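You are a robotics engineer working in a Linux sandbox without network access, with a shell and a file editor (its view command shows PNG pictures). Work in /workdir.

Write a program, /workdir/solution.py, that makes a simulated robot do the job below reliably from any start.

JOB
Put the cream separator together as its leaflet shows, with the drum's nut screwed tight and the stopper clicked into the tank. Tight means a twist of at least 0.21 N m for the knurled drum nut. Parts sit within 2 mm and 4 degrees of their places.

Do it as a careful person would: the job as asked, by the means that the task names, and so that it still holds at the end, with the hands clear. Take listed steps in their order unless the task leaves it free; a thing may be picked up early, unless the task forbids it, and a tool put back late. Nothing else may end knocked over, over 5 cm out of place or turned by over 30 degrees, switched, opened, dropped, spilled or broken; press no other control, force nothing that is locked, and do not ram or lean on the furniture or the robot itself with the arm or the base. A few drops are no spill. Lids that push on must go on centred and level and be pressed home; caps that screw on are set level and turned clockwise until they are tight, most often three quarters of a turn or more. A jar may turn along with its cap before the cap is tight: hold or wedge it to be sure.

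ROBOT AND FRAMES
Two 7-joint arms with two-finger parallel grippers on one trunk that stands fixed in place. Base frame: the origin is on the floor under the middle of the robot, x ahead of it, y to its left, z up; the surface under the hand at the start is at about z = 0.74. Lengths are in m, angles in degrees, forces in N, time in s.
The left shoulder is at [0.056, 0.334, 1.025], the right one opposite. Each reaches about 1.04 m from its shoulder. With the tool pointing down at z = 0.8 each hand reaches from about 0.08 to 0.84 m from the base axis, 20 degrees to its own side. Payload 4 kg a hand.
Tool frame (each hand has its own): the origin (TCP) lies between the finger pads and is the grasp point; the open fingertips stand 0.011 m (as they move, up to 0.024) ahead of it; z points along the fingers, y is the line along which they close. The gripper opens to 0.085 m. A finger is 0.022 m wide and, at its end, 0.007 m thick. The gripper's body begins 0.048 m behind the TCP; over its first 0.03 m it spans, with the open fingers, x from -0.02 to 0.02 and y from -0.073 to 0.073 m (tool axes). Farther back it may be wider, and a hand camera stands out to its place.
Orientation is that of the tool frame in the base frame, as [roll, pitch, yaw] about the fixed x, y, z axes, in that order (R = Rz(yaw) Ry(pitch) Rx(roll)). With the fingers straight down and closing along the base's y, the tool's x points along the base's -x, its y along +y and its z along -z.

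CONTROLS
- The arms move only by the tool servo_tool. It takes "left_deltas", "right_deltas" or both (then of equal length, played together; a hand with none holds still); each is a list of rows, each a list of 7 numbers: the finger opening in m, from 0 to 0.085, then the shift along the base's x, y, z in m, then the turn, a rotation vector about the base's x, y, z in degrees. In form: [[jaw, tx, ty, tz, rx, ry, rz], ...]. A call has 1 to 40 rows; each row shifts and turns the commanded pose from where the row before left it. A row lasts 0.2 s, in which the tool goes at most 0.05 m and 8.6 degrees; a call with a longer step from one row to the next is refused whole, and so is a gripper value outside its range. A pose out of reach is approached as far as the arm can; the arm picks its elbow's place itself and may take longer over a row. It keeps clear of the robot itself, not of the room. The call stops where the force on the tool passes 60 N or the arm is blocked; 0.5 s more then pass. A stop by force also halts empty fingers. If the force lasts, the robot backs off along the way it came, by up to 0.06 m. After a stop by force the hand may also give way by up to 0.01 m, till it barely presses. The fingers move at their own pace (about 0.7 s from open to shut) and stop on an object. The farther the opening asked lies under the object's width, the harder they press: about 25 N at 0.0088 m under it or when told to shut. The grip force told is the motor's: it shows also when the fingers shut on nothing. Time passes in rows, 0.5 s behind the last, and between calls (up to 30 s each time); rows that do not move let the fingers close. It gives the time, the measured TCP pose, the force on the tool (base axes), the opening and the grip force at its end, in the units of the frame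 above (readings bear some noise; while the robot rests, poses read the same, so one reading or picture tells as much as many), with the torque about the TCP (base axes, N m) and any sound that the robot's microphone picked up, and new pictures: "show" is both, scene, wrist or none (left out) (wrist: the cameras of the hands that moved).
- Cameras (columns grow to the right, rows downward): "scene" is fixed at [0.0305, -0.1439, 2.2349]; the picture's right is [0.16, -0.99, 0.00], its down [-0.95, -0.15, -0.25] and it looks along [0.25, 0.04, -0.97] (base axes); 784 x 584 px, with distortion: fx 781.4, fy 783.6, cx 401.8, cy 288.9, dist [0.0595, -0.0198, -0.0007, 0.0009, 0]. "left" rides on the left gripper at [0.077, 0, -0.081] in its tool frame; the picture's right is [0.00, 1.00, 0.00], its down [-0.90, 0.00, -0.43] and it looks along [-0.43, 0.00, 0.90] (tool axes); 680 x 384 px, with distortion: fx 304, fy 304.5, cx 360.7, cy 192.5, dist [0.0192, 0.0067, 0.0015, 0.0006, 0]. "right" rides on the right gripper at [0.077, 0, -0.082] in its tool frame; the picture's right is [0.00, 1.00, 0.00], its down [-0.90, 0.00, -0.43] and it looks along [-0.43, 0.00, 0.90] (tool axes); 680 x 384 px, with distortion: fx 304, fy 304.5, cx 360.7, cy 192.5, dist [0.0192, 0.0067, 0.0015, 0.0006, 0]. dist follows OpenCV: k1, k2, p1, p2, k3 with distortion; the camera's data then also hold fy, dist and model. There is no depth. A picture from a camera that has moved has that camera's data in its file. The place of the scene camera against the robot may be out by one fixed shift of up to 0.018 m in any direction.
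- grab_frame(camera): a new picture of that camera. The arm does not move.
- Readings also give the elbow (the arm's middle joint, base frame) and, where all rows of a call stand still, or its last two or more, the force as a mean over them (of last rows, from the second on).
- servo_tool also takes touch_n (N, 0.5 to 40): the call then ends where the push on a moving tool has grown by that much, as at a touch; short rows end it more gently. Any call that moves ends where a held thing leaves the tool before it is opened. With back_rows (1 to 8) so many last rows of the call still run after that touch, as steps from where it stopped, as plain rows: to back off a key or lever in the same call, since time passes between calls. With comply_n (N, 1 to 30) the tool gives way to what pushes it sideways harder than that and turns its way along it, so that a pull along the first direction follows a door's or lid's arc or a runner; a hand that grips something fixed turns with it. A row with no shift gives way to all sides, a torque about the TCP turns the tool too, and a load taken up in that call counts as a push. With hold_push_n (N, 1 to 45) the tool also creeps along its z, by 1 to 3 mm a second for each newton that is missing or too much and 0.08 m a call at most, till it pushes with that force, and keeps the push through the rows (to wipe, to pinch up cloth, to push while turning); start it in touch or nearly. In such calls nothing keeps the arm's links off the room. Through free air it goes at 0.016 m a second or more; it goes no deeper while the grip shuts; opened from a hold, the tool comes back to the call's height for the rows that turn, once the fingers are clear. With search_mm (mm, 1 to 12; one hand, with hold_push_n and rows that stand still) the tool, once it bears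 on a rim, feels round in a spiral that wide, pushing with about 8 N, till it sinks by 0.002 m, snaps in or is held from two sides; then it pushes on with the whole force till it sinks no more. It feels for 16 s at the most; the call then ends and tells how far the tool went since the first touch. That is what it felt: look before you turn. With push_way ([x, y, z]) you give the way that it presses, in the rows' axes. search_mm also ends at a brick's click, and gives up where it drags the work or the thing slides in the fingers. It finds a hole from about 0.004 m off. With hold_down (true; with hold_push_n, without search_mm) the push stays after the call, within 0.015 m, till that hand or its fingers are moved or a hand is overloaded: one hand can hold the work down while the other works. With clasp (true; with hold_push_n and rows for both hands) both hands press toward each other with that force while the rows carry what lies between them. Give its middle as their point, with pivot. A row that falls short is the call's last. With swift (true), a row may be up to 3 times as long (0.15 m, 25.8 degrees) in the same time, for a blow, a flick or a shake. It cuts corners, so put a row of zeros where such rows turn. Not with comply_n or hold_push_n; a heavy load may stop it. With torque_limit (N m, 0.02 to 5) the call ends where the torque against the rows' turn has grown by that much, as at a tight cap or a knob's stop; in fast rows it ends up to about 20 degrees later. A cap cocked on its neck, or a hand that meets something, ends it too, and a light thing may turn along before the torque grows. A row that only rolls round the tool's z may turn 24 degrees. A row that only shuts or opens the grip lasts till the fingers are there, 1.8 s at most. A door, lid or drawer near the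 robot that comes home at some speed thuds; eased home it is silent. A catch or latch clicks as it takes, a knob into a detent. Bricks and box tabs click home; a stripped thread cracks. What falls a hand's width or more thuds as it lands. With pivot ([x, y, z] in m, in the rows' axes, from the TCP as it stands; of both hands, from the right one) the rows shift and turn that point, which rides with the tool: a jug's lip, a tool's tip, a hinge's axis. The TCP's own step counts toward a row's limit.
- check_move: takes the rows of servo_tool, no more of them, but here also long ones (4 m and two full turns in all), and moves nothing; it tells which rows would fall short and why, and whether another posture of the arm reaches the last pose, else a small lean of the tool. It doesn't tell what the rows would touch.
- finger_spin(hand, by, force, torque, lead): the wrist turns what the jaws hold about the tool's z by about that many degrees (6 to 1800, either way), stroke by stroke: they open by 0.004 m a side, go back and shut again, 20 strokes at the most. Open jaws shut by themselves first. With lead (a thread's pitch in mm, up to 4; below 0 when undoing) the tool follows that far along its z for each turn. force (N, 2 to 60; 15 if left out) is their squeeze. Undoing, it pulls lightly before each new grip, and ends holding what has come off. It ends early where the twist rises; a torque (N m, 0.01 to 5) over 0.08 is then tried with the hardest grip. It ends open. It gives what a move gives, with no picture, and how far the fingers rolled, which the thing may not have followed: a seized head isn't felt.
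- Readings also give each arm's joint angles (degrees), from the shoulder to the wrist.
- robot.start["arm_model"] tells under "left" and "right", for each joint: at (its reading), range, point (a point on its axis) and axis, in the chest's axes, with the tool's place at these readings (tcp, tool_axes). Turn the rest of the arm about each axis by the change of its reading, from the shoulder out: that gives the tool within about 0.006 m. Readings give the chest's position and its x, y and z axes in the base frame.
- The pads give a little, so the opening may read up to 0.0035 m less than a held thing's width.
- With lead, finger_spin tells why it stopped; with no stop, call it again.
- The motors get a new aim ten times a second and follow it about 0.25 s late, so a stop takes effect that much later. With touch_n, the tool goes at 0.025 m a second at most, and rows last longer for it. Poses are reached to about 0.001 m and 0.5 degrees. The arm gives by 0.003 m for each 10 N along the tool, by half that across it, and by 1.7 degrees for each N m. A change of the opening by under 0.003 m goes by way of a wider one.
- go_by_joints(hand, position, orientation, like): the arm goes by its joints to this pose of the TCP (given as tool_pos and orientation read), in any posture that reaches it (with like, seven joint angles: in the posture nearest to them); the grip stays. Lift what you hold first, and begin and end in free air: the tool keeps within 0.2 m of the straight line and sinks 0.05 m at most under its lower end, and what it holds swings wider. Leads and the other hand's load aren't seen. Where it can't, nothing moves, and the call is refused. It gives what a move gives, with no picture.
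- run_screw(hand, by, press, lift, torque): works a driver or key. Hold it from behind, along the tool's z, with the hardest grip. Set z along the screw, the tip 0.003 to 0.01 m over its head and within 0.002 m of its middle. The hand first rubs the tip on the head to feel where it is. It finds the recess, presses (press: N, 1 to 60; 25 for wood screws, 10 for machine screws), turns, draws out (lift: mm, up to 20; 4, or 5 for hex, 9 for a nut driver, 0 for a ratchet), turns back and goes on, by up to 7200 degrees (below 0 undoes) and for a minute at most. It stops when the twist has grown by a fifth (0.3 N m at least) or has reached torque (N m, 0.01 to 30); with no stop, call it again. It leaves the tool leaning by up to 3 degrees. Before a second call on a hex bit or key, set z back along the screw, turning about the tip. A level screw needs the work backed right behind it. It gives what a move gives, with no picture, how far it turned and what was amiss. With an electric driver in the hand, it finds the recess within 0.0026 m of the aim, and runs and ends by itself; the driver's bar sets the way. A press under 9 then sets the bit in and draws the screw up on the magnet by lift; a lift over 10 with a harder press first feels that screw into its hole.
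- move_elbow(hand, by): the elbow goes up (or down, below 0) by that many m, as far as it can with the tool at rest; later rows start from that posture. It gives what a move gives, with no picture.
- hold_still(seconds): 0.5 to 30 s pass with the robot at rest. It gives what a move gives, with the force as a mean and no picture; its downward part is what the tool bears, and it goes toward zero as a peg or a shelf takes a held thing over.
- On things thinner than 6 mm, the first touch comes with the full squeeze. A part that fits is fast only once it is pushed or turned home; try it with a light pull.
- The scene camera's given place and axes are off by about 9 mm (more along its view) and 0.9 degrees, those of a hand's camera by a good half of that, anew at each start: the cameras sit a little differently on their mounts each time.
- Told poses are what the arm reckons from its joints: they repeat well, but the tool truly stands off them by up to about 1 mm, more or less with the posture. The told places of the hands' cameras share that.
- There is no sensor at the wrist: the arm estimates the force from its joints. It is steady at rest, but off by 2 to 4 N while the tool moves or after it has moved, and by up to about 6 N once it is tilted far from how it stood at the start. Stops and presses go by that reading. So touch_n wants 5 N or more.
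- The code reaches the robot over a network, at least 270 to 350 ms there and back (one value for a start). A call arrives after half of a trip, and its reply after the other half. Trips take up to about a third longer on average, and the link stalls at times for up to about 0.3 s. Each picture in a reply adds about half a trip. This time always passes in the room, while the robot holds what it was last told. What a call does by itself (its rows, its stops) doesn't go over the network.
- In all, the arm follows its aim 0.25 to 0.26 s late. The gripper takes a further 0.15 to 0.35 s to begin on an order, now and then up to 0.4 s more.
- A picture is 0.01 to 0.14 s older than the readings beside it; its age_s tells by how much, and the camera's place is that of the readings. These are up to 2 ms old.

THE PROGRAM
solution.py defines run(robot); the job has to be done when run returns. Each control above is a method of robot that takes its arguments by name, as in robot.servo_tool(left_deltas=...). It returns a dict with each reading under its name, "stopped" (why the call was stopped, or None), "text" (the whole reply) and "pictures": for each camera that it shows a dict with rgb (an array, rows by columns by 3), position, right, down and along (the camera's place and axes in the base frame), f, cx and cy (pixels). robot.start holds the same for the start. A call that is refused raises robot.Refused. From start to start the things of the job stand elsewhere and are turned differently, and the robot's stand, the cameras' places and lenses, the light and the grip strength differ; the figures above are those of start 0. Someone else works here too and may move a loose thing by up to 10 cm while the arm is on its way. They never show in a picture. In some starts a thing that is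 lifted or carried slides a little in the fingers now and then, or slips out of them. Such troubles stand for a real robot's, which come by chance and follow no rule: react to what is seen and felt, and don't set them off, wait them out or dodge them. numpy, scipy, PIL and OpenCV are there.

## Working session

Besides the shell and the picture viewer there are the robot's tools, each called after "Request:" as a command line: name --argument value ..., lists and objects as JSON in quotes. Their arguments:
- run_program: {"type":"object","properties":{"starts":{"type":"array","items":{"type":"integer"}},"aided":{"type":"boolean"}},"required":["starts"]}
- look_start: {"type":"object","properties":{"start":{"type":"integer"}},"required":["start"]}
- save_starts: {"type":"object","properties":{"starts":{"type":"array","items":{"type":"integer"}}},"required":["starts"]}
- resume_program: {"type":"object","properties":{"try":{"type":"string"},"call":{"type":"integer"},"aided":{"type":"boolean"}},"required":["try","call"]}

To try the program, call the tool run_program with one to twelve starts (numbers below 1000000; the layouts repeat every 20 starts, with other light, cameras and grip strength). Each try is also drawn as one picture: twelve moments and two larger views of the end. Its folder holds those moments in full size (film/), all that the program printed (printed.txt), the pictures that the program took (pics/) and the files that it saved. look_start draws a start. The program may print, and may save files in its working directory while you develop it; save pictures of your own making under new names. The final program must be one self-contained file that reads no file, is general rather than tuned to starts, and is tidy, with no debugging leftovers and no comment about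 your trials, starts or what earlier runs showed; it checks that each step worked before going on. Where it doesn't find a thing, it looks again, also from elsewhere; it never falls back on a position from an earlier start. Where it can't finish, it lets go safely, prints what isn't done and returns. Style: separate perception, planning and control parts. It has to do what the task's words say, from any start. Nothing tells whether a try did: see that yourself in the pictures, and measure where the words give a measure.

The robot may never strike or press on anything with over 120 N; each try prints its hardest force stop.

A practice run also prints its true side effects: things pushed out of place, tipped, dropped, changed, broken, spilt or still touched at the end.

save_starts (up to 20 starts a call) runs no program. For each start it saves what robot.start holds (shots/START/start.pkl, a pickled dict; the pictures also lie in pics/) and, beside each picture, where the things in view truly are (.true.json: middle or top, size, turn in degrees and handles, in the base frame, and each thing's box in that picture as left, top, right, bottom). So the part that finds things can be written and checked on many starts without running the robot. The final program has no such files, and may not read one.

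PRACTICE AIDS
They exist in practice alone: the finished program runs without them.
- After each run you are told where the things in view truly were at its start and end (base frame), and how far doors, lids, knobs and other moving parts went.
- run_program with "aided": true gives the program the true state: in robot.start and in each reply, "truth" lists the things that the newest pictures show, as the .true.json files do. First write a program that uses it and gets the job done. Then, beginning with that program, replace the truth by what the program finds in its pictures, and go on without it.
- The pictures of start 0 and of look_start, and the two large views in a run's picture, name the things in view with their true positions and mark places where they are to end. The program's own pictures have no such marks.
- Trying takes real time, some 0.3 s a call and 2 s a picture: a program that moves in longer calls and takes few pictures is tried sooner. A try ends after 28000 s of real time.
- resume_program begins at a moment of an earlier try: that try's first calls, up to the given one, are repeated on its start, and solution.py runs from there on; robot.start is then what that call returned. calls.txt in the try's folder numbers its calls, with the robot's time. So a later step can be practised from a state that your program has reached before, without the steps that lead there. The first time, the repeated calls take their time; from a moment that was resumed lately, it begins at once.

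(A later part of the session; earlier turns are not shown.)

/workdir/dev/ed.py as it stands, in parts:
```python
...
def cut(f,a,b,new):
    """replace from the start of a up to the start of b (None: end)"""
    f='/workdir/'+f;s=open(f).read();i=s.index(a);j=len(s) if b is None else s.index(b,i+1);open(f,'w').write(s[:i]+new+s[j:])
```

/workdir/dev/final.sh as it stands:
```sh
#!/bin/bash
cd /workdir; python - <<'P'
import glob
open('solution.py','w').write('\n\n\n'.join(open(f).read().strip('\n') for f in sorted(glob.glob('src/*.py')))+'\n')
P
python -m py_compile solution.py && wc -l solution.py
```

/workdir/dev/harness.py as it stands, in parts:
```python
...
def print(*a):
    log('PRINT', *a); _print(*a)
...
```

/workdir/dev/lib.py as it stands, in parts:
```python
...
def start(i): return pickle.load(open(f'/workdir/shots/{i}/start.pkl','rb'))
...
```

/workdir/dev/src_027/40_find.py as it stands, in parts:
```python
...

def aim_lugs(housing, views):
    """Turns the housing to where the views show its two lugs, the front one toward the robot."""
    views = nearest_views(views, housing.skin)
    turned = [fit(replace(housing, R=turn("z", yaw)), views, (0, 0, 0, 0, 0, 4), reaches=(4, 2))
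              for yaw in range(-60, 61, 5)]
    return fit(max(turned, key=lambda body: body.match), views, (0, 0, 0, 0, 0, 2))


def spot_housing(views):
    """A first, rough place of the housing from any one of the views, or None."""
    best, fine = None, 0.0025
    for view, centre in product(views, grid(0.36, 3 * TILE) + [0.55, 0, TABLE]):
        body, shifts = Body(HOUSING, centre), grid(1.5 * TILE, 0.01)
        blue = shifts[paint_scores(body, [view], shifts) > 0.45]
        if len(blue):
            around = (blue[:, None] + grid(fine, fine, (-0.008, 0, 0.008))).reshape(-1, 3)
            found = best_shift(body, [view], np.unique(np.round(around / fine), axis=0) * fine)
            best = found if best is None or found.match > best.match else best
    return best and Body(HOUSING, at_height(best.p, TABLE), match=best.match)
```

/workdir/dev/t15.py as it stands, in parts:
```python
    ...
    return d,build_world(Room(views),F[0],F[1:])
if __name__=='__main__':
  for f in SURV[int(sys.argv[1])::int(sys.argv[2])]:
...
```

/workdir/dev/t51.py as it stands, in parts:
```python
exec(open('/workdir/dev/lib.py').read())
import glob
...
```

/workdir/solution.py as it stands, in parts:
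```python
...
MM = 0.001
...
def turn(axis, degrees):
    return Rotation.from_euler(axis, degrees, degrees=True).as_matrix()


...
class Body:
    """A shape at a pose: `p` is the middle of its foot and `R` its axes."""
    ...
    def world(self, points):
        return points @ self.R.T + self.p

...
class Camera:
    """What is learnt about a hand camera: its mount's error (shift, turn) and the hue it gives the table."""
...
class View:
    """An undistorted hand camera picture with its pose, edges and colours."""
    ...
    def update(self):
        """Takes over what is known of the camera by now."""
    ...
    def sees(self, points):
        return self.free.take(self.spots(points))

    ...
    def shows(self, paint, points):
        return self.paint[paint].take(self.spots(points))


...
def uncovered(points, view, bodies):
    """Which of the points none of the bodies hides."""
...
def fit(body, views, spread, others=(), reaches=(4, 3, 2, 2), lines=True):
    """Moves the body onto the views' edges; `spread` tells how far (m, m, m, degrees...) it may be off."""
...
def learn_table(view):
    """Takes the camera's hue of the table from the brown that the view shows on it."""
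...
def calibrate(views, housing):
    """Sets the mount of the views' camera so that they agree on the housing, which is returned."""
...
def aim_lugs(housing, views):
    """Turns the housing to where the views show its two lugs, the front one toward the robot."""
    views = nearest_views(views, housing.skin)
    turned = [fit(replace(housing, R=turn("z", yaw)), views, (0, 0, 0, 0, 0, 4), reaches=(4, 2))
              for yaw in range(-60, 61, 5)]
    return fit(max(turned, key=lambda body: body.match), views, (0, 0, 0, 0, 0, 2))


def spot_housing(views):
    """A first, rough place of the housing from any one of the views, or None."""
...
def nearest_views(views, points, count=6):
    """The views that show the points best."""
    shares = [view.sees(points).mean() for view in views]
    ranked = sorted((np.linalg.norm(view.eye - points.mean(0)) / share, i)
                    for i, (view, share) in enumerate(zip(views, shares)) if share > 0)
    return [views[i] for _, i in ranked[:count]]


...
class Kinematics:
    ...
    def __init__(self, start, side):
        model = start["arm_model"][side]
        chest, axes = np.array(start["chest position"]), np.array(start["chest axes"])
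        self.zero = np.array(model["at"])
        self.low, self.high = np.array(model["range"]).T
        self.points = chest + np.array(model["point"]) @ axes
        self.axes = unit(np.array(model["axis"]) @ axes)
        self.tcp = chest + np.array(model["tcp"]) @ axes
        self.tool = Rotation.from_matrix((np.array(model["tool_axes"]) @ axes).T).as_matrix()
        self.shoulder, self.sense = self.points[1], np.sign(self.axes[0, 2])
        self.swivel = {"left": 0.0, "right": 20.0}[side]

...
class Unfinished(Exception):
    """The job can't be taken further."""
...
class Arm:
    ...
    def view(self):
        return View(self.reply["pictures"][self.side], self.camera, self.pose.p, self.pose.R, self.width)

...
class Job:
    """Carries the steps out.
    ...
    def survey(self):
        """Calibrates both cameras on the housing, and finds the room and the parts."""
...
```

```bash
cd /workdir && cat > dev/lugs.py <<'EOF'
import sys, glob, json, pickle, os, numpy as np, cv2
sys.path.insert(0,'/workdir')
import solution as S
from dataclasses import replace
a=np.radians(25.5)
CAM=np.array([[0,1,0],[-np.cos(a),0,-np.sin(a)],[-np.sin(a),0,np.cos(a)]]).T
def load(run):
    seen={}
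    for side in S.SIDES:
        cam=S.Camera(); vs=[]
        for f in sorted(glob.glob(f'{run}/pics/*_{side}.png'))[:9]:
            p=json.load(open(f[:-3]+'json')); p['rgb']=cv2.imread(f)[...,::-1].copy()
            A=S.Rotation.from_matrix(np.array([p[k] for k in ('right','down','along')]).T).as_matrix()
            R=A@CAM.T
            vs.append(S.View(p,cam,np.array(p['position'])-R@S.CAMERA_PLACE,R,0.085))
            if len(vs)==1: S.learn_table(vs[0])
        seen[side]=vs
    return seen
def prep(run):
    seen=load(run); c=f'/workdir/v/lug_{os.path.basename(run)}.pkl'
    if os.path.exists(c):
        p,m=pickle.load(open(c,'rb'))
        for side,vs in seen.items():
            vs[0].camera.mount=m[side]
            for v in vs: v.update()
    else:
        h=S.spot_housing([vs[0] for vs in seen.values()]); ax=[]
        for vs in seen.values():
            h=S.calibrate(vs[:8],h); ax.append(h.p); vs[8].update()
        p=np.mean(ax,0); pickle.dump((p,{s:vs[0].camera.mount for s,vs in seen.items()}),open(c,'wb'))
    return S.Body(S.HOUSING,p),[v for vs in seen.values() for v in vs]
if __name__=='__main__':
  for run in sys.argv[1:]:
    h,views=prep(run)
    near=S.nearest_views(views,h.skin)
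    turned=[S.fit(replace(h,R=S.turn('z',y)),near,(0,0,0,0,0,4),reaches=(4,2)) for y in range(-60,61,5)]
    print(run,h.p.round(4),len(near),'old',round(S.aim_lugs(h,views).yaw,1))
    print(' '.join(f'{b.yaw:.0f}:{b.match:.3f}' for b in turned))
    tops=np.array([[s*r,y,0.008] for s in (-1,1) for r in (.082,.088,.096) for y in (-.008,.008)])
    out=[]
    for y in range(-60,61,5):
        b=replace(h,R=S.turn('z',y)); pts=b.world(tops); hit=n=0
        for v in views:
            ok=v.sees(pts)&S.uncovered(pts,v,[b]); hit+=(v.shows('blue',pts)&ok).sum(); n+=ok.sum()
        out.append(f'{y}:{hit/(n+10):.2f}')
    print(' '.join(out),flush=True)
EOF
export OMP_NUM_THREADS=1 OPENBLAS_NUM_THREADS=1; sed -n '/^def nearest_views/,/^$/p;/^def paint_scores/,/^$/p' solution.py; (time python dev/lugs.py runs/033_start155) 2>&1 | grep -v '^$' & python dev/lugs.py runs/024_start135; wait
```

```text
def paint_scores(body, views, shifts, others=(), weights=None):
    """For each shift of the body, the share of its surface that shows its paint, or the mean of the pixels' weights."""
    total, count, points = np.zeros(len(shifts)), np.full(len(shifts), 20.0), body.skin
    for view, weight in zip(views, weights or [view.paint[body.shape.paint] for view in views]):
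        spots = view.spots(points[uncovered(points, view, [body, *others])], shifts)
        total += weight.take(spots).sum(1)
        count += view.free.take(spots).sum(1)
    return total / count

def nearest_views(views, points, count=6):
    """The views that show the points best."""
    shares = [view.sees(points).mean() for view in views]
    ranked = sorted((np.linalg.norm(view.eye - points.mean(0)) / share, i)
                    for i, (view, share) in enumerate(zip(views, shares)) if share > 0)
    return [views[i] for _, i in ranked[:count]]

runs/024_start135 [0.534  0.0101 0.74  ] 6 old 0.2
-60:0.484 -55:0.489 -49:0.485 -46:0.469 -41:0.479 -35:0.465 -30:0.462 -25:0.466 -19:0.463 -15:0.487 -10:0.480 -5:0.485 0:0.524 5:0.485 10:0.484 15:0.482 20:0.468 25:0.471 30:0.472 35:0.476 40:0.475 45:0.484 50:0.490 56:0.496 60:0.490
-60:0.00 -55:0.00 -50:0.00 -45:0.02 -40:0.00 -35:0.01 -30:0.00 -25:0.02 -20:0.00 -15:0.04 -10:0.32 -5:0.19 0:0.67 5:0.19 10:0.32 15:0.02 20:0.00 25:0.00 30:0.00 35:0.00 40:0.01 45:0.00 50:0.00 55:0.00 60:0.01
runs/033_start155 [0.5351 0.01   0.74  ] 6 old -0.0
-59:0.547 -55:0.548 -49:0.545 -45:0.542 -41:0.540 -35:0.532 -30:0.525 -25:0.523 -19:0.529 -15:0.541 -10:0.539 -4:0.550 -0:0.596 5:0.550 10:0.537 15:0.536 20:0.530 25:0.525 30:0.532 35:0.540 40:0.537 45:0.543 50:0.547 55:0.548 60:0.543
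-60:0.00 -55:0.00 -50:0.00 -45:0.00 -40:0.00 -35:0.01 -30:0.00 -25:0.00 -20:0.03 -15:0.03 -10:0.32 -5:0.18 0:0.65 5:0.17 10:0.35 15:0.05 20:0.01 25:0.02 30:0.02 35:0.00 40:0.00 45:0.00 50:0.00 55:0.00 60:0.00
real	0m4.409s
user	0m4.139s
sys	0m0.173s
```

```bash
cd /workdir && grep -n "\.R *=[^=]\|\.R, .* = " solution.py | head -20; python - <<'EOF'
import sys; sys.path.insert(0,'/workdir/dev')
from ed import cut
cut('src/40_find.py','def aim_lugs(','def spot_housing(','''def aim_lugs(housing, views):
    """Turns the housing to where the views show its two lugs, the front one toward the robot.

    Their paint gives the direction, and their edges refine it.
    """
    tops = np.array(list(product((-96, -90, -84, 84, 90, 96), (-9, -4.5, 0, 4.5, 9), [8]))) * MM

    def painted(yaw):
        points = replace(housing, R=turn("z", yaw)).world(tops)
        seen = [points[view.sees(points) & uncovered(points, view, [housing])] for view in views]
        return sum(view.shows("blue", spots).sum() for view, spots in zip(views, seen)) / (sum(map(len, seen)) + 20)

    rough = replace(housing, R=turn("z", max(range(-60, 61), key=painted)))
    return fit(rough, nearest_views(views, housing.skin), (0, 0, 0, 0, 0, 2), reaches=(3, 2, 2))


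''')
EOF
dev/final.sh; awk '{ if (length($0)>120) print FILENAME": "FNR": "length($0) }' solution.py
cat > dev/lugs2.py <<'EOF'
import sys; sys.path.insert(0,'/workdir/dev')
from lugs import *
from itertools import product
tops = np.array(list(product((-96, -90, -84, 84, 90, 96), (-9, -4.5, 0, 4.5, 9), [8]))) * 1e-3
for run in sys.argv[1:]:
    try: h,views=prep(run)
    except Exception as e: print(run,'prep failed',repr(e)); continue
    def painted(yaw):
        pts=replace(h,R=S.turn('z',yaw)).world(tops)
        seen=[pts[v.sees(pts)&S.uncovered(pts,v,[h])] for v in views]
        return sum(v.shows('blue',s).sum() for v,s in zip(views,seen))/(sum(map(len,seen))+20)
    ys=np.arange(-60,61,3); sc=np.array([painted(y) for y in ys])
    off=[round(S.aim_lugs(replace(h,p=h.p+d),views).yaw,1) for d in ([0.002,0.002,0],)]
    print(run[-12:],h.p[:2].round(4),'new',round(S.aim_lugs(h,views).yaw,1),'off',off,'peak',ys[sc.argmax()],sc.max().round(2),'false',sc[abs(ys)>14].max().round(2),flush=True)
EOF
export OMP_NUM_THREADS=1 OPENBLAS_NUM_THREADS=1; (timeout 170 python dev/lugs2.py runs/033_start* runs/024_start* > v/l1.txt 2>&1 &) ; timeout 170 python dev/lugs2.py runs/028_start* runs/027_start* > v/l2.txt 2>&1; sleep 4; cat v/l1.txt v/l2.txt
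```

```text
259:        self.R, self.eye = self.pose(self.camera.mount)
641:        self.p, self.R = min(((p - R @ peg, R) for p, R, peg in product(places, turns, self.PEG_PLACES)), key=misfit)
1762:        self.part.p, self.part.R = body.p, body.R
2063 solution.py
033_start152 [0.4842 0.0101] new 0.6 off [np.float64(0.6)] peak 0 0.52 false 0.04
033_start153 [0.5833 0.0109] new -0.2 off [np.float64(1.0)] peak 0 0.67 false 0.02
033_start154 [0.4838 0.0102] new -0.0 off [np.float64(1.4)] peak 0 0.55 false 0.02
033_start155 [0.5351 0.01  ] new -0.0 off [np.float64(1.2)] peak 0 0.54 false 0.03
033_start158 [ 0.4841 -0.0394] new -0.5 off [np.float64(0.6)] peak 0 0.51 false 0.05
033_start159 [ 0.4834 -0.0407] new -0.4 off [np.float64(0.9)] peak 0 0.59 false 0.01
033_start176 [0.5346 0.0107] new -0.0 off [np.float64(1.5)] peak 0 0.57 false 0.02
033_start177 [ 0.4825 -0.0904] new -0.2 off [np.float64(1.1)] peak 0 0.61 false 0.01
024_start128 [ 0.6335 -0.0405] new -0.2 off [np.float64(1.1)] peak 0 0.62 false 0.04
024_start129 [0.6335 0.0093] new -0.1 off [np.float64(1.3)] peak 0 0.54 false 0.02
024_start130 [0.4837 0.0113] new -0.0 off [np.float64(1.2)] peak 0 0.56 false 0.01
024_start131 [0.534  0.0091] new -0.2 off [np.float64(1.3)] peak 0 0.59 false 0.01
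024_start132 [0.4839 0.0099] new 0.0 off [np.float64(1.5)] peak 0 0.57 false 0.03
024_start133 [0.5837 0.0098] new -0.3 off [np.float64(1.0)] peak 0 0.63 false 0.03
024_start134 [0.4845 0.0107] new -0.1 off [np.float64(1.1)] peak 0 0.59 false 0.03
024_start135 [0.534  0.0101] new 0.2 off [np.float64(1.5)] peak 0 0.55 false 0.02
028_start144 [ 0.4836 -0.0404] new 0.7 off [np.float64(-0.2)] peak 0 0.54 false 0.01
028_start145 [0.5836 0.0109] new -0.1 off [np.float64(0.9)] peak 0 0.59 false 0.01
028_start146 [0.534  0.0105] new -0.3 off [np.float64(1.1)] peak 0 0.6 false 0.01
028_start147 [ 0.5839 -0.0404] new 0.2 off [np.float64(-0.5)] peak 0 0.53 false 0.03
028_start148 [ 0.6341 -0.0402] new 0.3 off [np.float64(1.8)] peak 0 0.58 false 0.03
028_start149 [0.6339 0.0097] new -0.2 off [np.float64(0.8)] peak 0 0.56 false 0.03
028_start150 [0.4836 0.01  ] new -0.1 off [np.float64(0.6)] peak 0 0.58 false 0.02
028_start151 [0.5341 0.0099] new -0.0 off [np.float64(-1.4)] peak 0 0.59 false 0.03
027_start136 [0.5338 0.0098] new 0.0 off [np.float64(1.5)] peak 0 0.58 false 0.02
027_start137 [ 0.4836 -0.09  ] new -0.1 off [np.float64(1.2)] peak 0 0.55 false 0.03
027_start138 [ 0.4842 -0.0394] new -1.0 off [np.float64(0.3)] peak 0 0.51 false 0.04
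027_start139 [ 0.4836 -0.0394] new 0.1 off [np.float64(1.3)] peak 0 0.53 false 0.03
027_start140 [ 0.4833 -0.04  ] new 0.0 off [np.float64(1.4)] peak 0 0.62 false 0.02
027_start141 [0.6335 0.0093] new -0.1 off [np.float64(1.1)] peak 0 0.61 false 0.02
027_start142 [ 0.5339 -0.0895] new 0.0 off [np.float64(1.2)] peak 0 0.5 false 0.03
027_start143 [0.6332 0.0091] new -0.1 off [np.float64(1.3)] peak 0 0.57 false 0.03
```

```bash
cd /workdir && cp solution.py dev/solution_035.py && cat >> solution.py <<'EOF'


_new = aim_lugs
def aim_lugs(housing, views):
    near = nearest_views(views, housing.skin)
    turned = [fit(replace(housing, R=turn("z", yaw)), near, (0, 0, 0, 0, 0, 4), reaches=(4, 2)) for yaw in range(-60, 61, 5)]
    print(housing.p, ' '.join(f'{b.yaw:.0f}:{b.match:.3f}' for b in turned))
    print("old", fit(max(turned, key=lambda body: body.match), near, (0, 0, 0, 0, 0, 2)).yaw, "new", _new(housing, views).yaw)
    print([(np.round(v.camera.mount[:3] * 1000, 1), np.round(np.degrees(v.camera.mount[3:]), 2)) for v in (views[0], views[-1])])
    raise Unfinished("survey only")
def run(robot):
    job = Job(robot)
    with suppress(Unfinished):
        job.survey()
    print([arm.axis for arm in job.arms])
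EOF
```

```text
(no output)
```

Request:
resume_program --try "033_start155" --call 0

```text
refused: call: 1 to 373 in that try
```

```bash
cd /workdir && cp dev/solution_035.py solution.py && cat runs/034_start155/printed.txt
```

```text
cat: runs/034_start155/printed.txt: No such file or directory
```

Request:
save_starts --starts '[155]'

```text
shots/155: start.pkl, pics/000_scene.true.json, pics/000_right.true.json, pics/000_left.true.json
```

```bash
cd /workdir && head -3 runs/033_start155/calls.txt; ls shots/155; cat >> solution.py <<'EOF'


_new = aim_lugs
def aim_lugs(housing, views):
    near = nearest_views(views, housing.skin)
    turned = [fit(replace(housing, R=turn("z", yaw)), near, (0, 0, 0, 0, 0, 4), reaches=(4, 2)) for yaw in range(-60, 61, 5)]
    print(housing.p, ' '.join(f'{b.yaw:.0f}:{b.match:.3f}' for b in turned))
    print("old", fit(max(turned, key=lambda body: body.match), near, (0, 0, 0, 0, 0, 2)).yaw, "new", _new(housing, views).yaw)
    print([(np.round(v.camera.mount[:3] * 1000, 1), np.round(np.degrees(v.camera.mount[3:]), 2)) for v in (views[0], views[-1])])
    raise Unfinished("survey only")
class Shim:
    def __init__(self, robot):
        import pickle
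        self.robot, self.first = robot, robot.start
        self.start = pickle.load(open('/workdir/shots/155/start.pkl', 'rb'))
    def __getattr__(self, name):
        return getattr(self.robot, name)
    def go_by_joints(self, **k):
        if self.first:
            first, self.first = self.first, None
            return first
        return self.robot.go_by_joints(**k)
def run(robot):
    job = Job(Shim(robot))
    with suppress(Unfinished):
        job.survey()
    print([arm.axis for arm in job.arms])
EOF
```

```text
1 4.3 s go_by_joints
2 6.6 s go_by_joints
3 7.8 s servo_tool
pics
start.pkl
```

Request:
resume_program --try "033_start155" --call 1

```text
start 155: the program ran to its end; ended at 64 s after 17 calls; force stops 0; side effects: none; picture: runs/035_start155/film.png
truly, at the start (base frame, m): drum base middle [0.605, 0.112, 0.789], turned -178.0 degrees; red sealing ring middle [0.554, 0.38, 0.761], turned -90.0 degrees; cone disc middle [0.364, 0.375, 0.771], turned -90.0 degrees; cone disc middle [0.364, 0.28, 0.771], turned -90.0 degrees; cone disc middle [0.364, 0.185, 0.771], turned -90.0 degrees; cone disc middle [0.454, 0.375, 0.771], turned -90.0 degrees; cone disc middle [0.454, 0.28, 0.771], turned -90.0 degrees; white parting disc middle [0.454, 0.185, 0.781], turned -90.0 degrees; drum hood middle [0.554, 0.28, 0.777], turned -90.0 degrees; blue skim milk spout middle [0.375, -0.11, 0.761], turned 67.0 degrees; yellow cream spout middle [0.722, -0.148, 0.762], turned 105.0 degrees; white float chamber middle [0.355, -0.35, 0.761], turned 56.0 degrees; red float middle [0.4, 0.081, 0.754], turned -114.0 degrees; milk tank middle [0.644, -0.375, 0.79], turned -90.0 degrees; knurled drum nut middle [0.584, -0.073,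 0.746], turned -178.0 degrees; tank stopper middle [0.513, -0.316, 0.798], turned -56.0 degrees
truly, at the end (base frame, m): drum base middle [0.605, 0.112, 0.789], turned -178.0 degrees; red sealing ring middle [0.554, 0.38, 0.761], turned -90.0 degrees; cone disc middle [0.364, 0.375, 0.771], turned -90.0 degrees; cone disc middle [0.364, 0.28, 0.771], turned -90.0 degrees; cone disc middle [0.364, 0.185, 0.771], turned -90.0 degrees; cone disc middle [0.454, 0.375, 0.771], turned -90.0 degrees; cone disc middle [0.454, 0.28, 0.771], turned -90.0 degrees; white parting disc middle [0.454, 0.185, 0.781], turned -90.0 degrees; drum hood middle [0.554, 0.28, 0.777], turned -90.0 degrees; blue skim milk spout middle [0.375, -0.11, 0.761], turned 67.0 degrees; yellow cream spout middle [0.722, -0.148, 0.762], turned 105.0 degrees; white float chamber middle [0.355, -0.35, 0.761], turned 56.0 degrees; red float middle [0.4, 0.081, 0.754], turned -114.0 degrees; milk tank middle [0.644, -0.375, 0.79], turned -90.0 degrees; knurled drum nut middle [0.584, -0.073, 0.746], turned -178.0 degrees; tank stopper middle [0.513, -0.316, 0.798], turned -56.0 degrees
[0.53477935 0.00976293 0.74      ] -60:0.666 -56:0.685 -50:0.667 -46:0.660 -40:0.667 -35:0.643 -31:0.644 -25:0.634 -20:0.644 -15:0.656 -10:0.642 -5:0.653 -0:0.684 4:0.658 10:0.650 15:0.650 19:0.644 25:0.639 30:0.649 35:0.657 40:0.656 45:0.661 50:0.667 55:0.674 60:0.662
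old -55.78807499833977 new -0.07906708149997968
[(array([ 3.8, -2.7,  2.2]), array([ 0.08,  0.49, -0.05])), (array([-1.9, -0.6, -0.9]), array([ 0.01,  0.02, -0.63]))]
[array([0.53482727, 0.00913433, 0.74      ]), array([0.53473143, 0.01039152, 0.74      ])]
```

```bash
cd /workdir && cp dev/solution_035.py solution.py && cat runs/034_start155/printed.txt
```

```text
cat: runs/034_start155/printed.txt: No such file or directory
```

```bash
cd /workdir && dev/final.sh && cmp solution.py dev/solution_035.py && echo clean && tail -13 solution.py
```

```text
2063 solution.py
clean


def run(robot):
    job = Job(robot)
    try:
        job.survey()
        for step in STEPS:
            job.do_step(step)
    except (Unfinished, Setback, robot.Refused) as reason:
        done = len(job.world.stack) - 1 if job.world else 0
        print(f"Stopped: {reason}. Not done: {', '.join(step.shape.name for step in STEPS[done:])}.")
    with suppress(robot.Refused):
        job.finish()
```

Request:
run_program --starts '[175,160,161,162,163,164,165,166]'

```text
start 175: the program ran to its end; ended at 940 s after 284 calls; force stops 0; side effects: none; picture: runs/036_start175/film.png
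truly, at the start (base frame, m): drum base middle [0.605, 0.112, 0.789], turned -178.0 degrees; red sealing ring middle [0.554, 0.38, 0.761], turned -90.0 degrees; cone disc middle [0.364, 0.375, 0.771], turned -90.0 degrees; cone disc middle [0.364, 0.28, 0.771], turned -90.0 degrees; cone disc middle [0.364, 0.185, 0.771], turned -90.0 degrees; cone disc middle [0.454, 0.375, 0.771], turned -90.0 degrees; cone disc middle [0.454, 0.28, 0.771], turned -90.0 degrees; white parting disc middle [0.454, 0.185, 0.781], turned -90.0 degrees; drum hood middle [0.554, 0.28, 0.777], turned -90.0 degrees; blue skim milk spout middle [0.375, -0.11, 0.761], turned 67.0 degrees; yellow cream spout middle [0.722, -0.148, 0.762], turned 105.0 degrees; white float chamber middle [0.355, -0.35, 0.761], turned 56.0 degrees; red float middle [0.4, 0.081, 0.754], turned -114.0 degrees; milk tank middle [0.644, -0.375, 0.79], turned -90.0 degrees; knurled drum nut middle [0.584, -0.073, 0.746], turned -178.0 degrees; tank stopper middle [0.513, -0.316, 0.798], turned -56.0 degrees
truly, at the end (base frame, m): drum base middle [0.534, 0.01, 0.859], turned 172.0 degrees; drum hood middle [0.534, 0.009, 0.862], turned -123.0 degrees; blue skim milk spout middle [0.509, 0.036, 0.849], turned 135.0 degrees; yellow cream spout middle [0.509, -0.015, 0.885], turned -135.0 degrees; white float chamber middle [0.534, 0.009, 0.922], turned 115.0 degrees; milk tank middle [0.533, 0.01, 0.987], turned -44.0 degrees; knurled drum nut middle [0.534, 0.01, 0.897], turned -150.0 degrees; tank stopper middle [0.533, 0.01, 1.007], turned -26.0 degrees; drying board middle [0.464, 0.28, 0.76], turned -90.0 degrees; sprouter lid middle [0.394, 0.62, 0.756], turned -90.0 degrees; yellow seed tray middle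 [0.564, 0.62, 0.762], turned -90.0 degrees
drum nut: it bears a twist of 0.36 N m

start 160: the program ran to its end; ended at 981 s after 288 calls; force stops 0; side effects: none; picture: runs/036_start160/film.png
truly, at the start (base frame, m): drum base middle [0.546, 0.146, 0.793], turned 11.0 degrees; red sealing ring middle [0.504, 0.342, 0.761], turned -90.0 degrees; cone disc middle [0.314, 0.337, 0.771], turned -90.0 degrees; cone disc middle [0.314, 0.242, 0.771], turned -90.0 degrees; cone disc middle [0.314, 0.147, 0.771], turned -90.0 degrees; cone disc middle [0.404, 0.337, 0.771], turned -90.0 degrees; cone disc middle [0.404, 0.242, 0.771], turned -90.0 degrees; white parting disc middle [0.404, 0.147, 0.781], turned -90.0 degrees; drum hood middle [0.504, 0.242, 0.777], turned -90.0 degrees; blue skim milk spout middle [0.317, -0.255, 0.761], turned -88.0 degrees; yellow cream spout middle [0.484, -0.242, 0.762], turned -88.0 degrees; white float chamber middle [0.431, -0.442, 0.761], turned 99.0 degrees; red float middle [0.289, -0.055, 0.754], turned 82.0 degrees; milk tank middle [0.715, -0.403, 0.79], turned -92.0 degrees; knurled drum nut middle [0.595, 0.029, 0.746], turned 179.0 degrees; tank stopper middle [0.712, -0.15, 0.798], turned -111.0 degrees
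truly, at the end (base frame, m): drum base middle [0.484, -0.04, 0.859], turned -8.0 degrees; drum hood middle [0.484, -0.039, 0.862], turned -120.0 degrees; blue skim milk spout middle [0.459, -0.014, 0.849], turned 135.0 degrees; yellow cream spout middle [0.459, -0.064, 0.885], turned -135.0 degrees; red float middle [0.484, -0.04, 0.926], turned 81.0 degrees; milk tank middle [0.484, -0.039, 0.987], turned -48.0 degrees; knurled drum nut middle [0.484, -0.04, 0.897], turned 160.0 degrees; tank stopper middle [0.484, -0.039, 1.007], turned -96.0 degrees; drying board middle [0.414, 0.242, 0.76], turned -90.0 degrees; yellow seed tray middle [0.514, 0.57, 0.762], turned -90.0 degrees; sprouter lid middle [0.344, 0.57, 0.756], turned -90.0 degrees
drum nut: it bears a twist of 0.31 N m
blue spout: it isn't where it was; trying again

start 161: the program ran to its end; ended at 1012 s after 302 calls; force stops 0; side effects: none; picture: runs/036_start161/film.png
truly, at the start (base frame, m): drum base middle [0.64, 0.161, 0.793], turned -92.0 degrees; red sealing ring middle [0.646, 0.361, 0.761], turned -92.0 degrees; cone disc middle [0.456, 0.363, 0.771], turned -92.0 degrees; cone disc middle [0.453, 0.268, 0.771], turned -92.0 degrees; cone disc middle [0.45, 0.173, 0.771], turned -92.0 degrees; cone disc middle [0.546, 0.36, 0.771], turned -92.0 degrees; cone disc middle [0.543, 0.265, 0.771], turned -92.0 degrees; white parting disc middle [0.54, 0.17, 0.781], turned -92.0 degrees; drum hood middle [0.643, 0.261, 0.777], turned -92.0 degrees; blue skim milk spout middle [0.446, -0.067, 0.761], turned -95.0 degrees; yellow cream spout middle [0.877, -0.157, 0.762], turned 2.0 degrees; white float chamber middle [0.457, -0.315, 0.761], turned -112.0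 degrees; red float middle [0.69, -0.115, 0.754], turned -124.0 degrees; milk tank middle [0.748, -0.345, 0.79], turned -95.0 degrees; knurled drum nut middle [0.43, 0.071, 0.746], turned 5.0 degrees; tank stopper middle [0.585, -0.324, 0.798], turned -98.0 degrees
truly, at the end (base frame, m): drum base middle [0.634, 0.01, 0.859], turned 172.0 degrees; drum hood middle [0.634, 0.011, 0.862], turned -130.0 degrees; blue skim milk spout middle [0.608, 0.036, 0.849], turned 135.0 degrees; yellow cream spout middle [0.609, -0.015, 0.885], turned -135.0 degrees; red float middle [0.635, 0.011, 0.926], turned -109.0 degrees; milk tank middle [0.634, 0.011, 0.987], turned -48.0 degrees; knurled drum nut middle [0.634, 0.01, 0.897], turned 37.0 degrees; tank stopper middle [0.634, 0.011, 1.007], turned -68.0 degrees; drying board middle [0.553, 0.264, 0.76], turned -92.0 degrees; sprouter lid middle [0.494, 0.62, 0.756], turned -90.0 degrees
drum nut: it bears a twist of 0.40 N m

start 162: the program ran to its end; ended at 1066 s after 329 calls; force stops 0; side effects: none; picture: runs/036_start162/film.png
truly, at the start (base frame, m): drum base middle [0.696, -0.118, 0.784], turned 109.0 degrees; red sealing ring middle [0.552, 0.273, 0.761], turned -91.0 degrees; cone disc middle [0.362, 0.269, 0.771], turned -91.0 degrees; cone disc middle [0.361, 0.174, 0.771], turned -91.0 degrees; cone disc middle [0.36, 0.079, 0.771], turned -91.0 degrees; cone disc middle [0.452, 0.269, 0.771], turned -91.0 degrees; cone disc middle [0.451, 0.174, 0.771], turned -91.0 degrees; white parting disc middle [0.45, 0.079, 0.781], turned -91.0 degrees; drum hood middle [0.551, 0.173, 0.777], turned -91.0 degrees; blue skim milk spout middle [0.377, -0.332, 0.761], turned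 -87.0 degrees; yellow cream spout middle [0.635, -0.304, 0.762], turned 180.0 degrees; white float chamber middle [0.488, -0.533, 0.761], turned -28.0 degrees; red float middle [0.329, -0.122, 0.754], turned 64.0 degrees; milk tank middle [0.69, -0.476, 0.79], turned 90.0 degrees; knurled drum nut middle [0.4, -0.02, 0.746], turned -81.0 degrees; tank stopper middle [0.441, -0.127, 0.798], turned 35.0 degrees
truly, at the end (base frame, m): drum base middle [0.534, -0.09, 0.859], turned 83.0 degrees; red sealing ring middle [0.534, -0.09, 0.831], turned -122.0 degrees; drum hood middle [0.535, -0.089, 0.862], turned -124.0 degrees; blue skim milk spout middle [0.509, -0.064, 0.849], turned 135.0 degrees; yellow cream spout middle [0.509, -0.115, 0.885], turned -136.0 degrees; white float chamber middle [0.534, -0.09, 0.922], turned 32.0 degrees; milk tank middle [0.535, -0.091, 0.987], turned 132.0 degrees; knurled drum nut middle [0.534, -0.09, 0.897], turned -125.0 degrees; tank stopper middle [0.535, -0.091, 1.007], turned -161.0 degrees; sprouter lid middle [0.394, 0.52, 0.756], turned -90.0 degrees; drying board middle [0.461, 0.174, 0.76], turned -91.0 degrees; yellow seed tray middle [0.564, 0.52, 0.762], turned -90.0 degrees; separator leaflet middle [0.741, 0.198, 0.873], turned -88.0 degrees
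drum nut: it bears a twist of 0.31 N m

start 163: the program ran to its end; ended at 989 s after 279 calls; force stops 0; side effects: none; picture: runs/036_start163/film.png
truly, at the start (base frame, m): drum base middle [0.628, 0.166, 0.793], turned -133.0 degrees; red sealing ring middle [0.631, 0.405, 0.761], turned -91.0 degrees; cone disc middle [0.441, 0.405, 0.771], turned -91.0 degrees; cone disc middle [0.438, 0.31, 0.771], turned -91.0 degrees; cone disc middle [0.436, 0.215, 0.771], turned -91.0 degrees; cone disc middle [0.531, 0.403, 0.771], turned -91.0 degrees; cone disc middle [0.528, 0.308, 0.771], turned -91.0 degrees; white parting disc middle [0.526, 0.213, 0.781], turned -91.0 degrees; drum hood middle [0.628, 0.305, 0.777], turned -91.0 degrees; blue skim milk spout middle [0.473, -0.186, 0.761], turned -95.0 degrees; yellow cream spout middle [0.635, -0.184, 0.762], turned -83.0 degrees; white float chamber middle [0.455, -0.409, 0.761], turned 149.0 degrees; red float middle [0.431, 0.018, 0.754], turned -5.0 degrees; milk tank middle [0.839, -0.189, 0.79], turned 15.0 degrees; knurled drum nut middle [0.464, -0.05, 0.746], turned 169.0 degrees; tank stopper middle [0.721, -0.354, 0.798], turned -35.0 degrees
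truly, at the end (base frame, m): drum base middle [0.634, 0.01, 0.859], turned 172.0 degrees; drum hood middle [0.634, 0.01, 0.862], turned -123.0 degrees; blue skim milk spout middle [0.608, 0.035, 0.849], turned 135.0 degrees; yellow cream spout middle [0.609, -0.015, 0.885], turned -135.0 degrees; white float chamber middle [0.634, 0.01, 0.922], turned -150.0 degrees; milk tank middle [0.633, 0.011, 0.987], turned 32.0 degrees; knurled drum nut middle [0.634, 0.01, 0.897], turned 173.0 degrees; tank stopper middle [0.633, 0.011, 1.007], turned 11.0 degrees; drying board middle [0.538, 0.307, 0.76], turned -91.0 degrees
drum nut: it bears a twist of 0.39 N m

start 164: the program ran to its end; ended at 1008 s after 316 calls; force stops 0; side effects: none; picture: runs/036_start164/film.png
truly, at the start (base frame, m): drum base middle [0.483, 0.11, 0.793], turned -71.0 degrees; red sealing ring middle [0.501, 0.353, 0.761], turned -91.0 degrees; cone disc middle [0.311, 0.353, 0.771], turned -91.0 degrees; cone disc middle [0.308, 0.258, 0.771], turned -91.0 degrees; cone disc middle [0.306, 0.163, 0.771], turned -91.0 degrees; cone disc middle [0.401, 0.35, 0.771], turned -91.0 degrees; cone disc middle [0.398, 0.255, 0.771], turned -91.0 degrees; white parting disc middle [0.396, 0.16, 0.781], turned -91.0 degrees; drum hood middle [0.499, 0.231, 0.777], turned -92.0 degrees; blue skim milk spout middle [0.399, -0.218, 0.761], turned -2.0 degrees; yellow cream spout middle [0.754, -0.136, 0.762], turned -5.0 degrees; white float chamber middle [0.326, -0.449, 0.761], turned -91.0 degrees; red float middle [0.356, -0.08, 0.754], turned -114.0 degrees; milk tank middle [0.519, -0.445, 0.79], turned 80.0 degrees; knurled drum nut middle [0.31, 0.012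, 0.746], turned -47.0 degrees; tank stopper middle [0.555, -0.172, 0.798], turned -98.0 degrees
truly, at the end (base frame, m): blue skim milk spout middle [0.459, -0.014, 0.849], turned 134.0 degrees; yellow cream spout middle [0.459, -0.066, 0.885], turned -135.0 degrees; white float chamber middle [0.484, -0.04, 0.922], turned -18.0 degrees; red float middle [0.483, -0.039, 0.926], turned -84.0 degrees; milk tank middle [0.484, -0.04, 0.987], turned 140.0 degrees; tank stopper middle [0.484, -0.04, 1.007], turned -67.0 degrees; drying board middle [0.408, 0.255, 0.76], turned -91.0 degrees; separator leaflet middle [0.707, 0.256, 0.873], turned -85.0 degrees; yellow seed tray middle [0.514, 0.57, 0.762], turned -90.0 degrees
drum nut: it bears a twist of 0.37 N m

start 165: the program ran to its end; ended at 932 s after 287 calls; force stops 0; side effects: none; picture: runs/036_start165/film.png
truly, at the start (base frame, m): drum base middle [0.448, 0.062, 0.784], turned -120.0 degrees; red sealing ring middle [0.592, 0.41, 0.761], turned -92.0 degrees; cone disc middle [0.402, 0.412, 0.771], turned -92.0 degrees; cone disc middle [0.399, 0.317, 0.771], turned -92.0 degrees; cone disc middle [0.396, 0.222, 0.771], turned -92.0 degrees; cone disc middle [0.492, 0.409, 0.771], turned -92.0 degrees; cone disc middle [0.489, 0.314, 0.771], turned -92.0 degrees; white parting disc middle [0.486, 0.219, 0.781], turned -92.0 degrees; drum hood middle [0.631, 0.24, 0.777], turned -93.0 degrees; blue skim milk spout middle [0.403, -0.206, 0.761], turned -112.0 degrees; yellow cream spout middle [0.579, -0.245, 0.762], turned -93.0 degrees; white float chamber middle [0.43, -0.4, 0.761], turned -93.0 degrees; red float middle [0.734, -0.152, 0.754], turned -156.0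 degrees; milk tank middle [0.743, -0.368, 0.79], turned -88.0 degrees; knurled drum nut middle [0.36, 0.012, 0.746], turned 149.0 degrees; tank stopper middle [0.437, -0.052, 0.798], turned -113.0 degrees
truly, at the end (base frame, m): drum base middle [0.584, 0.01, 0.859], turned 172.0 degrees; drum hood middle [0.584, 0.01, 0.862], turned -127.0 degrees; blue skim milk spout middle [0.559, 0.036, 0.849], turned 135.0 degrees; yellow cream spout middle [0.559, -0.015, 0.885], turned -135.0 degrees; white float chamber middle [0.584, 0.01, 0.922], turned -35.0 degrees; red float middle [0.584, 0.01, 0.926], turned -139.0 degrees; milk tank middle [0.583, 0.011, 0.987], turned -44.0 degrees; knurled drum nut middle [0.584, 0.01, 0.897], turned 155.0 degrees; tank stopper middle [0.583, 0.011, 1.007], turned -112.0 degrees; drying board middle [0.499, 0.313, 0.76], turned -92.0 degrees; sprouter lid middle [0.444, 0.62, 0.756], turned -90.0 degrees
drum nut: it bears a twist of 0.55 N m

start 166: the program ran to its end; ended at 1041 s after 319 calls; force stops 0; side effects: none; picture: runs/036_start166/film.png
truly, at the start (base frame, m): drum base middle [0.569, 0.177, 0.793], turned 97.0 degrees; red sealing ring middle [0.543, 0.41, 0.761], turned -80.0 degrees; cone disc middle [0.356, 0.373, 0.771], turned -80.0 degrees; cone disc middle [0.372, 0.28, 0.771], turned -80.0 degrees; cone disc middle [0.388, 0.186, 0.771], turned -80.0 degrees; cone disc middle [0.445, 0.388, 0.771], turned -80.0 degrees; cone disc middle [0.461, 0.295, 0.771], turned -80.0 degrees; white parting disc middle [0.477, 0.201, 0.781], turned -80.0 degrees; drum hood middle [0.559, 0.311, 0.777], turned -80.0 degrees; blue skim milk spout middle [0.386, -0.124,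 0.761], turned -73.0 degrees; yellow cream spout middle [0.731, -0.112, 0.762], turned 11.0 degrees; white float chamber middle [0.388, -0.404, 0.761], turned 26.0 degrees; red float middle [0.455, 0.079, 0.754], turned 77.0 degrees; milk tank middle [0.736, -0.401, 0.79], turned -172.0 degrees; knurled drum nut middle [0.388, 0.052, 0.746], turned -102.0 degrees; tank stopper middle [0.761, -0.251, 0.798], turned -124.0 degrees
truly, at the end (base frame, m): drum base middle [0.534, 0.01, 0.859], turned 82.0 degrees; red sealing ring middle [0.533, 0.01, 0.831], turned -129.0 degrees; drum hood middle [0.534, 0.011, 0.862], turned -114.0 degrees; blue skim milk spout middle [0.509, 0.036, 0.849], turned 134.0 degrees; yellow cream spout middle [0.509, -0.015, 0.885], turned -135.0 degrees; white float chamber middle [0.534, 0.011, 0.922], turned 86.0 degrees; red float middle [0.534, 0.011, 0.926], turned 77.0 degrees; milk tank middle [0.534, 0.01, 0.987], turned -126.0 degrees; knurled drum nut middle [0.534, 0.01, 0.897], turned -143.0 degrees; tank stopper middle [0.534, 0.01, 1.007], turned -94.0 degrees; drying board middle [0.471, 0.296, 0.76], turned -80.0 degrees; sprouter lid middle [0.394, 0.62, 0.756], turned -90.0 degrees; yellow seed tray middle [0.564, 0.62, 0.762], turned -90.0 degrees; separator leaflet middle [0.787, 0.265, 0.873], turned -90.0 degrees
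drum nut: it bears a twist of 0.36 N m
```

```bash
cd /workdir; cmp solution.py runs/036_start166/solution.py && echo final-in-place; export OMP_NUM_THREADS=1 OPENBLAS_NUM_THREADS=1
python - <<'EOF'
import glob, json, cv2, numpy as np, sys
sys.path.insert(0,'.')
AX={175:(.534,.01),160:(.484,-.04),161:(.634,.01),162:(.534,-.09),163:(.634,.01),164:(.484,-.04),158:(.484,-.04),159:(.484,-.04)}
def crops(run,ax,z,half):
    out=[]
    for f in sorted(glob.glob(run+'/pics/*t.png')):
        j=json.load(open(f[:-3]+'json')); R=np.array([j[k] for k in('right','down','along')]); c=R@(np.r_[ax,z]-j['position'])
        if c[2]<0.05: continue
        u,v=c[:2]/c[2]*j['f']+[j['cx'],j['cy']]; r=half/c[2]*j['f']
        if 250<u<470 and 40<v<300 and np.linalg.norm(c)<0.27:
            im=cv2.imread(f); M=np.array([[60/r,0,60-u*60/r],[0,60/r,60-v*60/r]]); t=cv2.warpAffine(im,M,(120,120))
            cv2.putText(t,f[-13:-4].lstrip('/')[:5],(1,10),0,.35,(0,255,255)); out.append(t)
    return out
rows=[]
def pad(l,n=13): 
    l=l+[np.zeros((120,120,3),np.uint8)]*(-len(l)%n); return [np.hstack(l[i:i+n]) for i in range(0,len(l),n)]
rows+=pad(crops('runs/036_start164',AX[164],.87,.07)[:52])
for s in (175,160,161,162,163,159):
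    run=glob.glob(f'runs/03[36]_start{s}')[0]; l=crops(run,AX[s],.925,.08)
    red=[((t[40:80,40:80,2].astype(int)>1.9*t[40:80,40:80,1].astype(int)+10).mean()>.25) for t in l]
    i=max(k for k,x in enumerate(red) if x); l=l[max(0,i-8):i+5]; cv2.putText(l[0],str(s),(1,115),0,.6,(255,255,255),2); rows+=pad(l)
cv2.imwrite('v/m.png',np.vstack(rows))
EOF
```

```text
final-in-place
```

View /workdir/v/m.png

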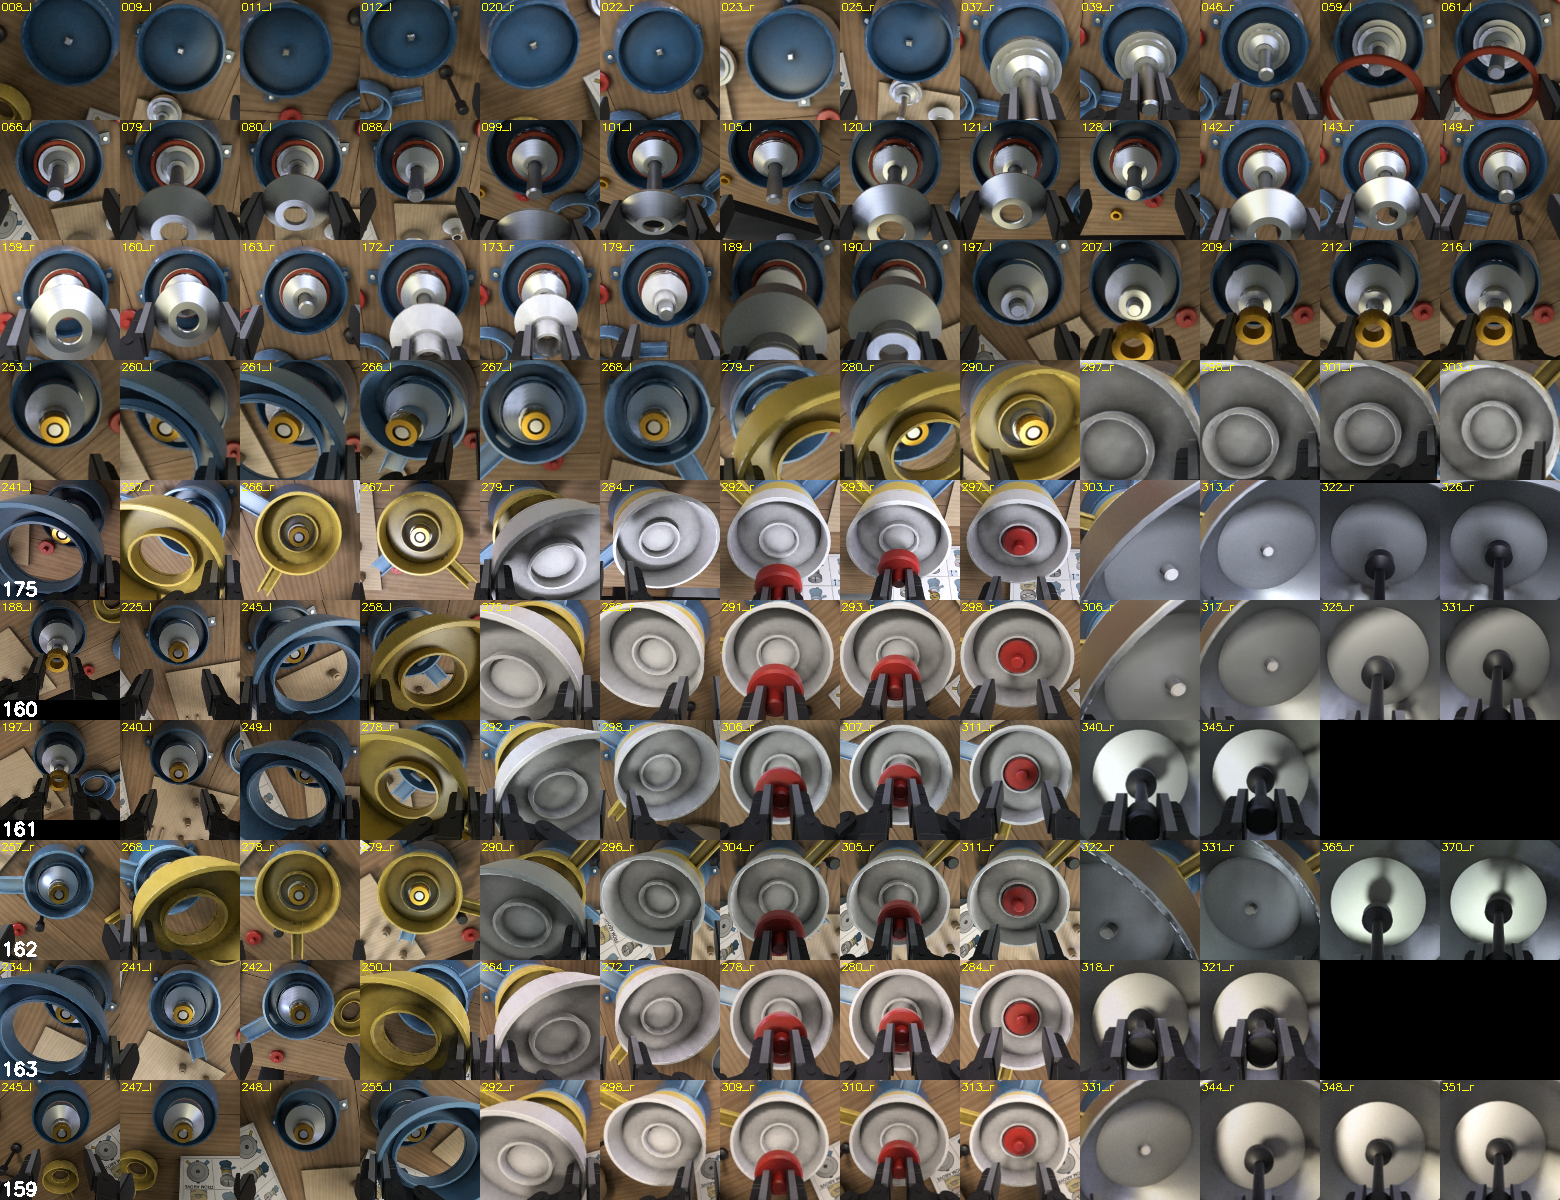

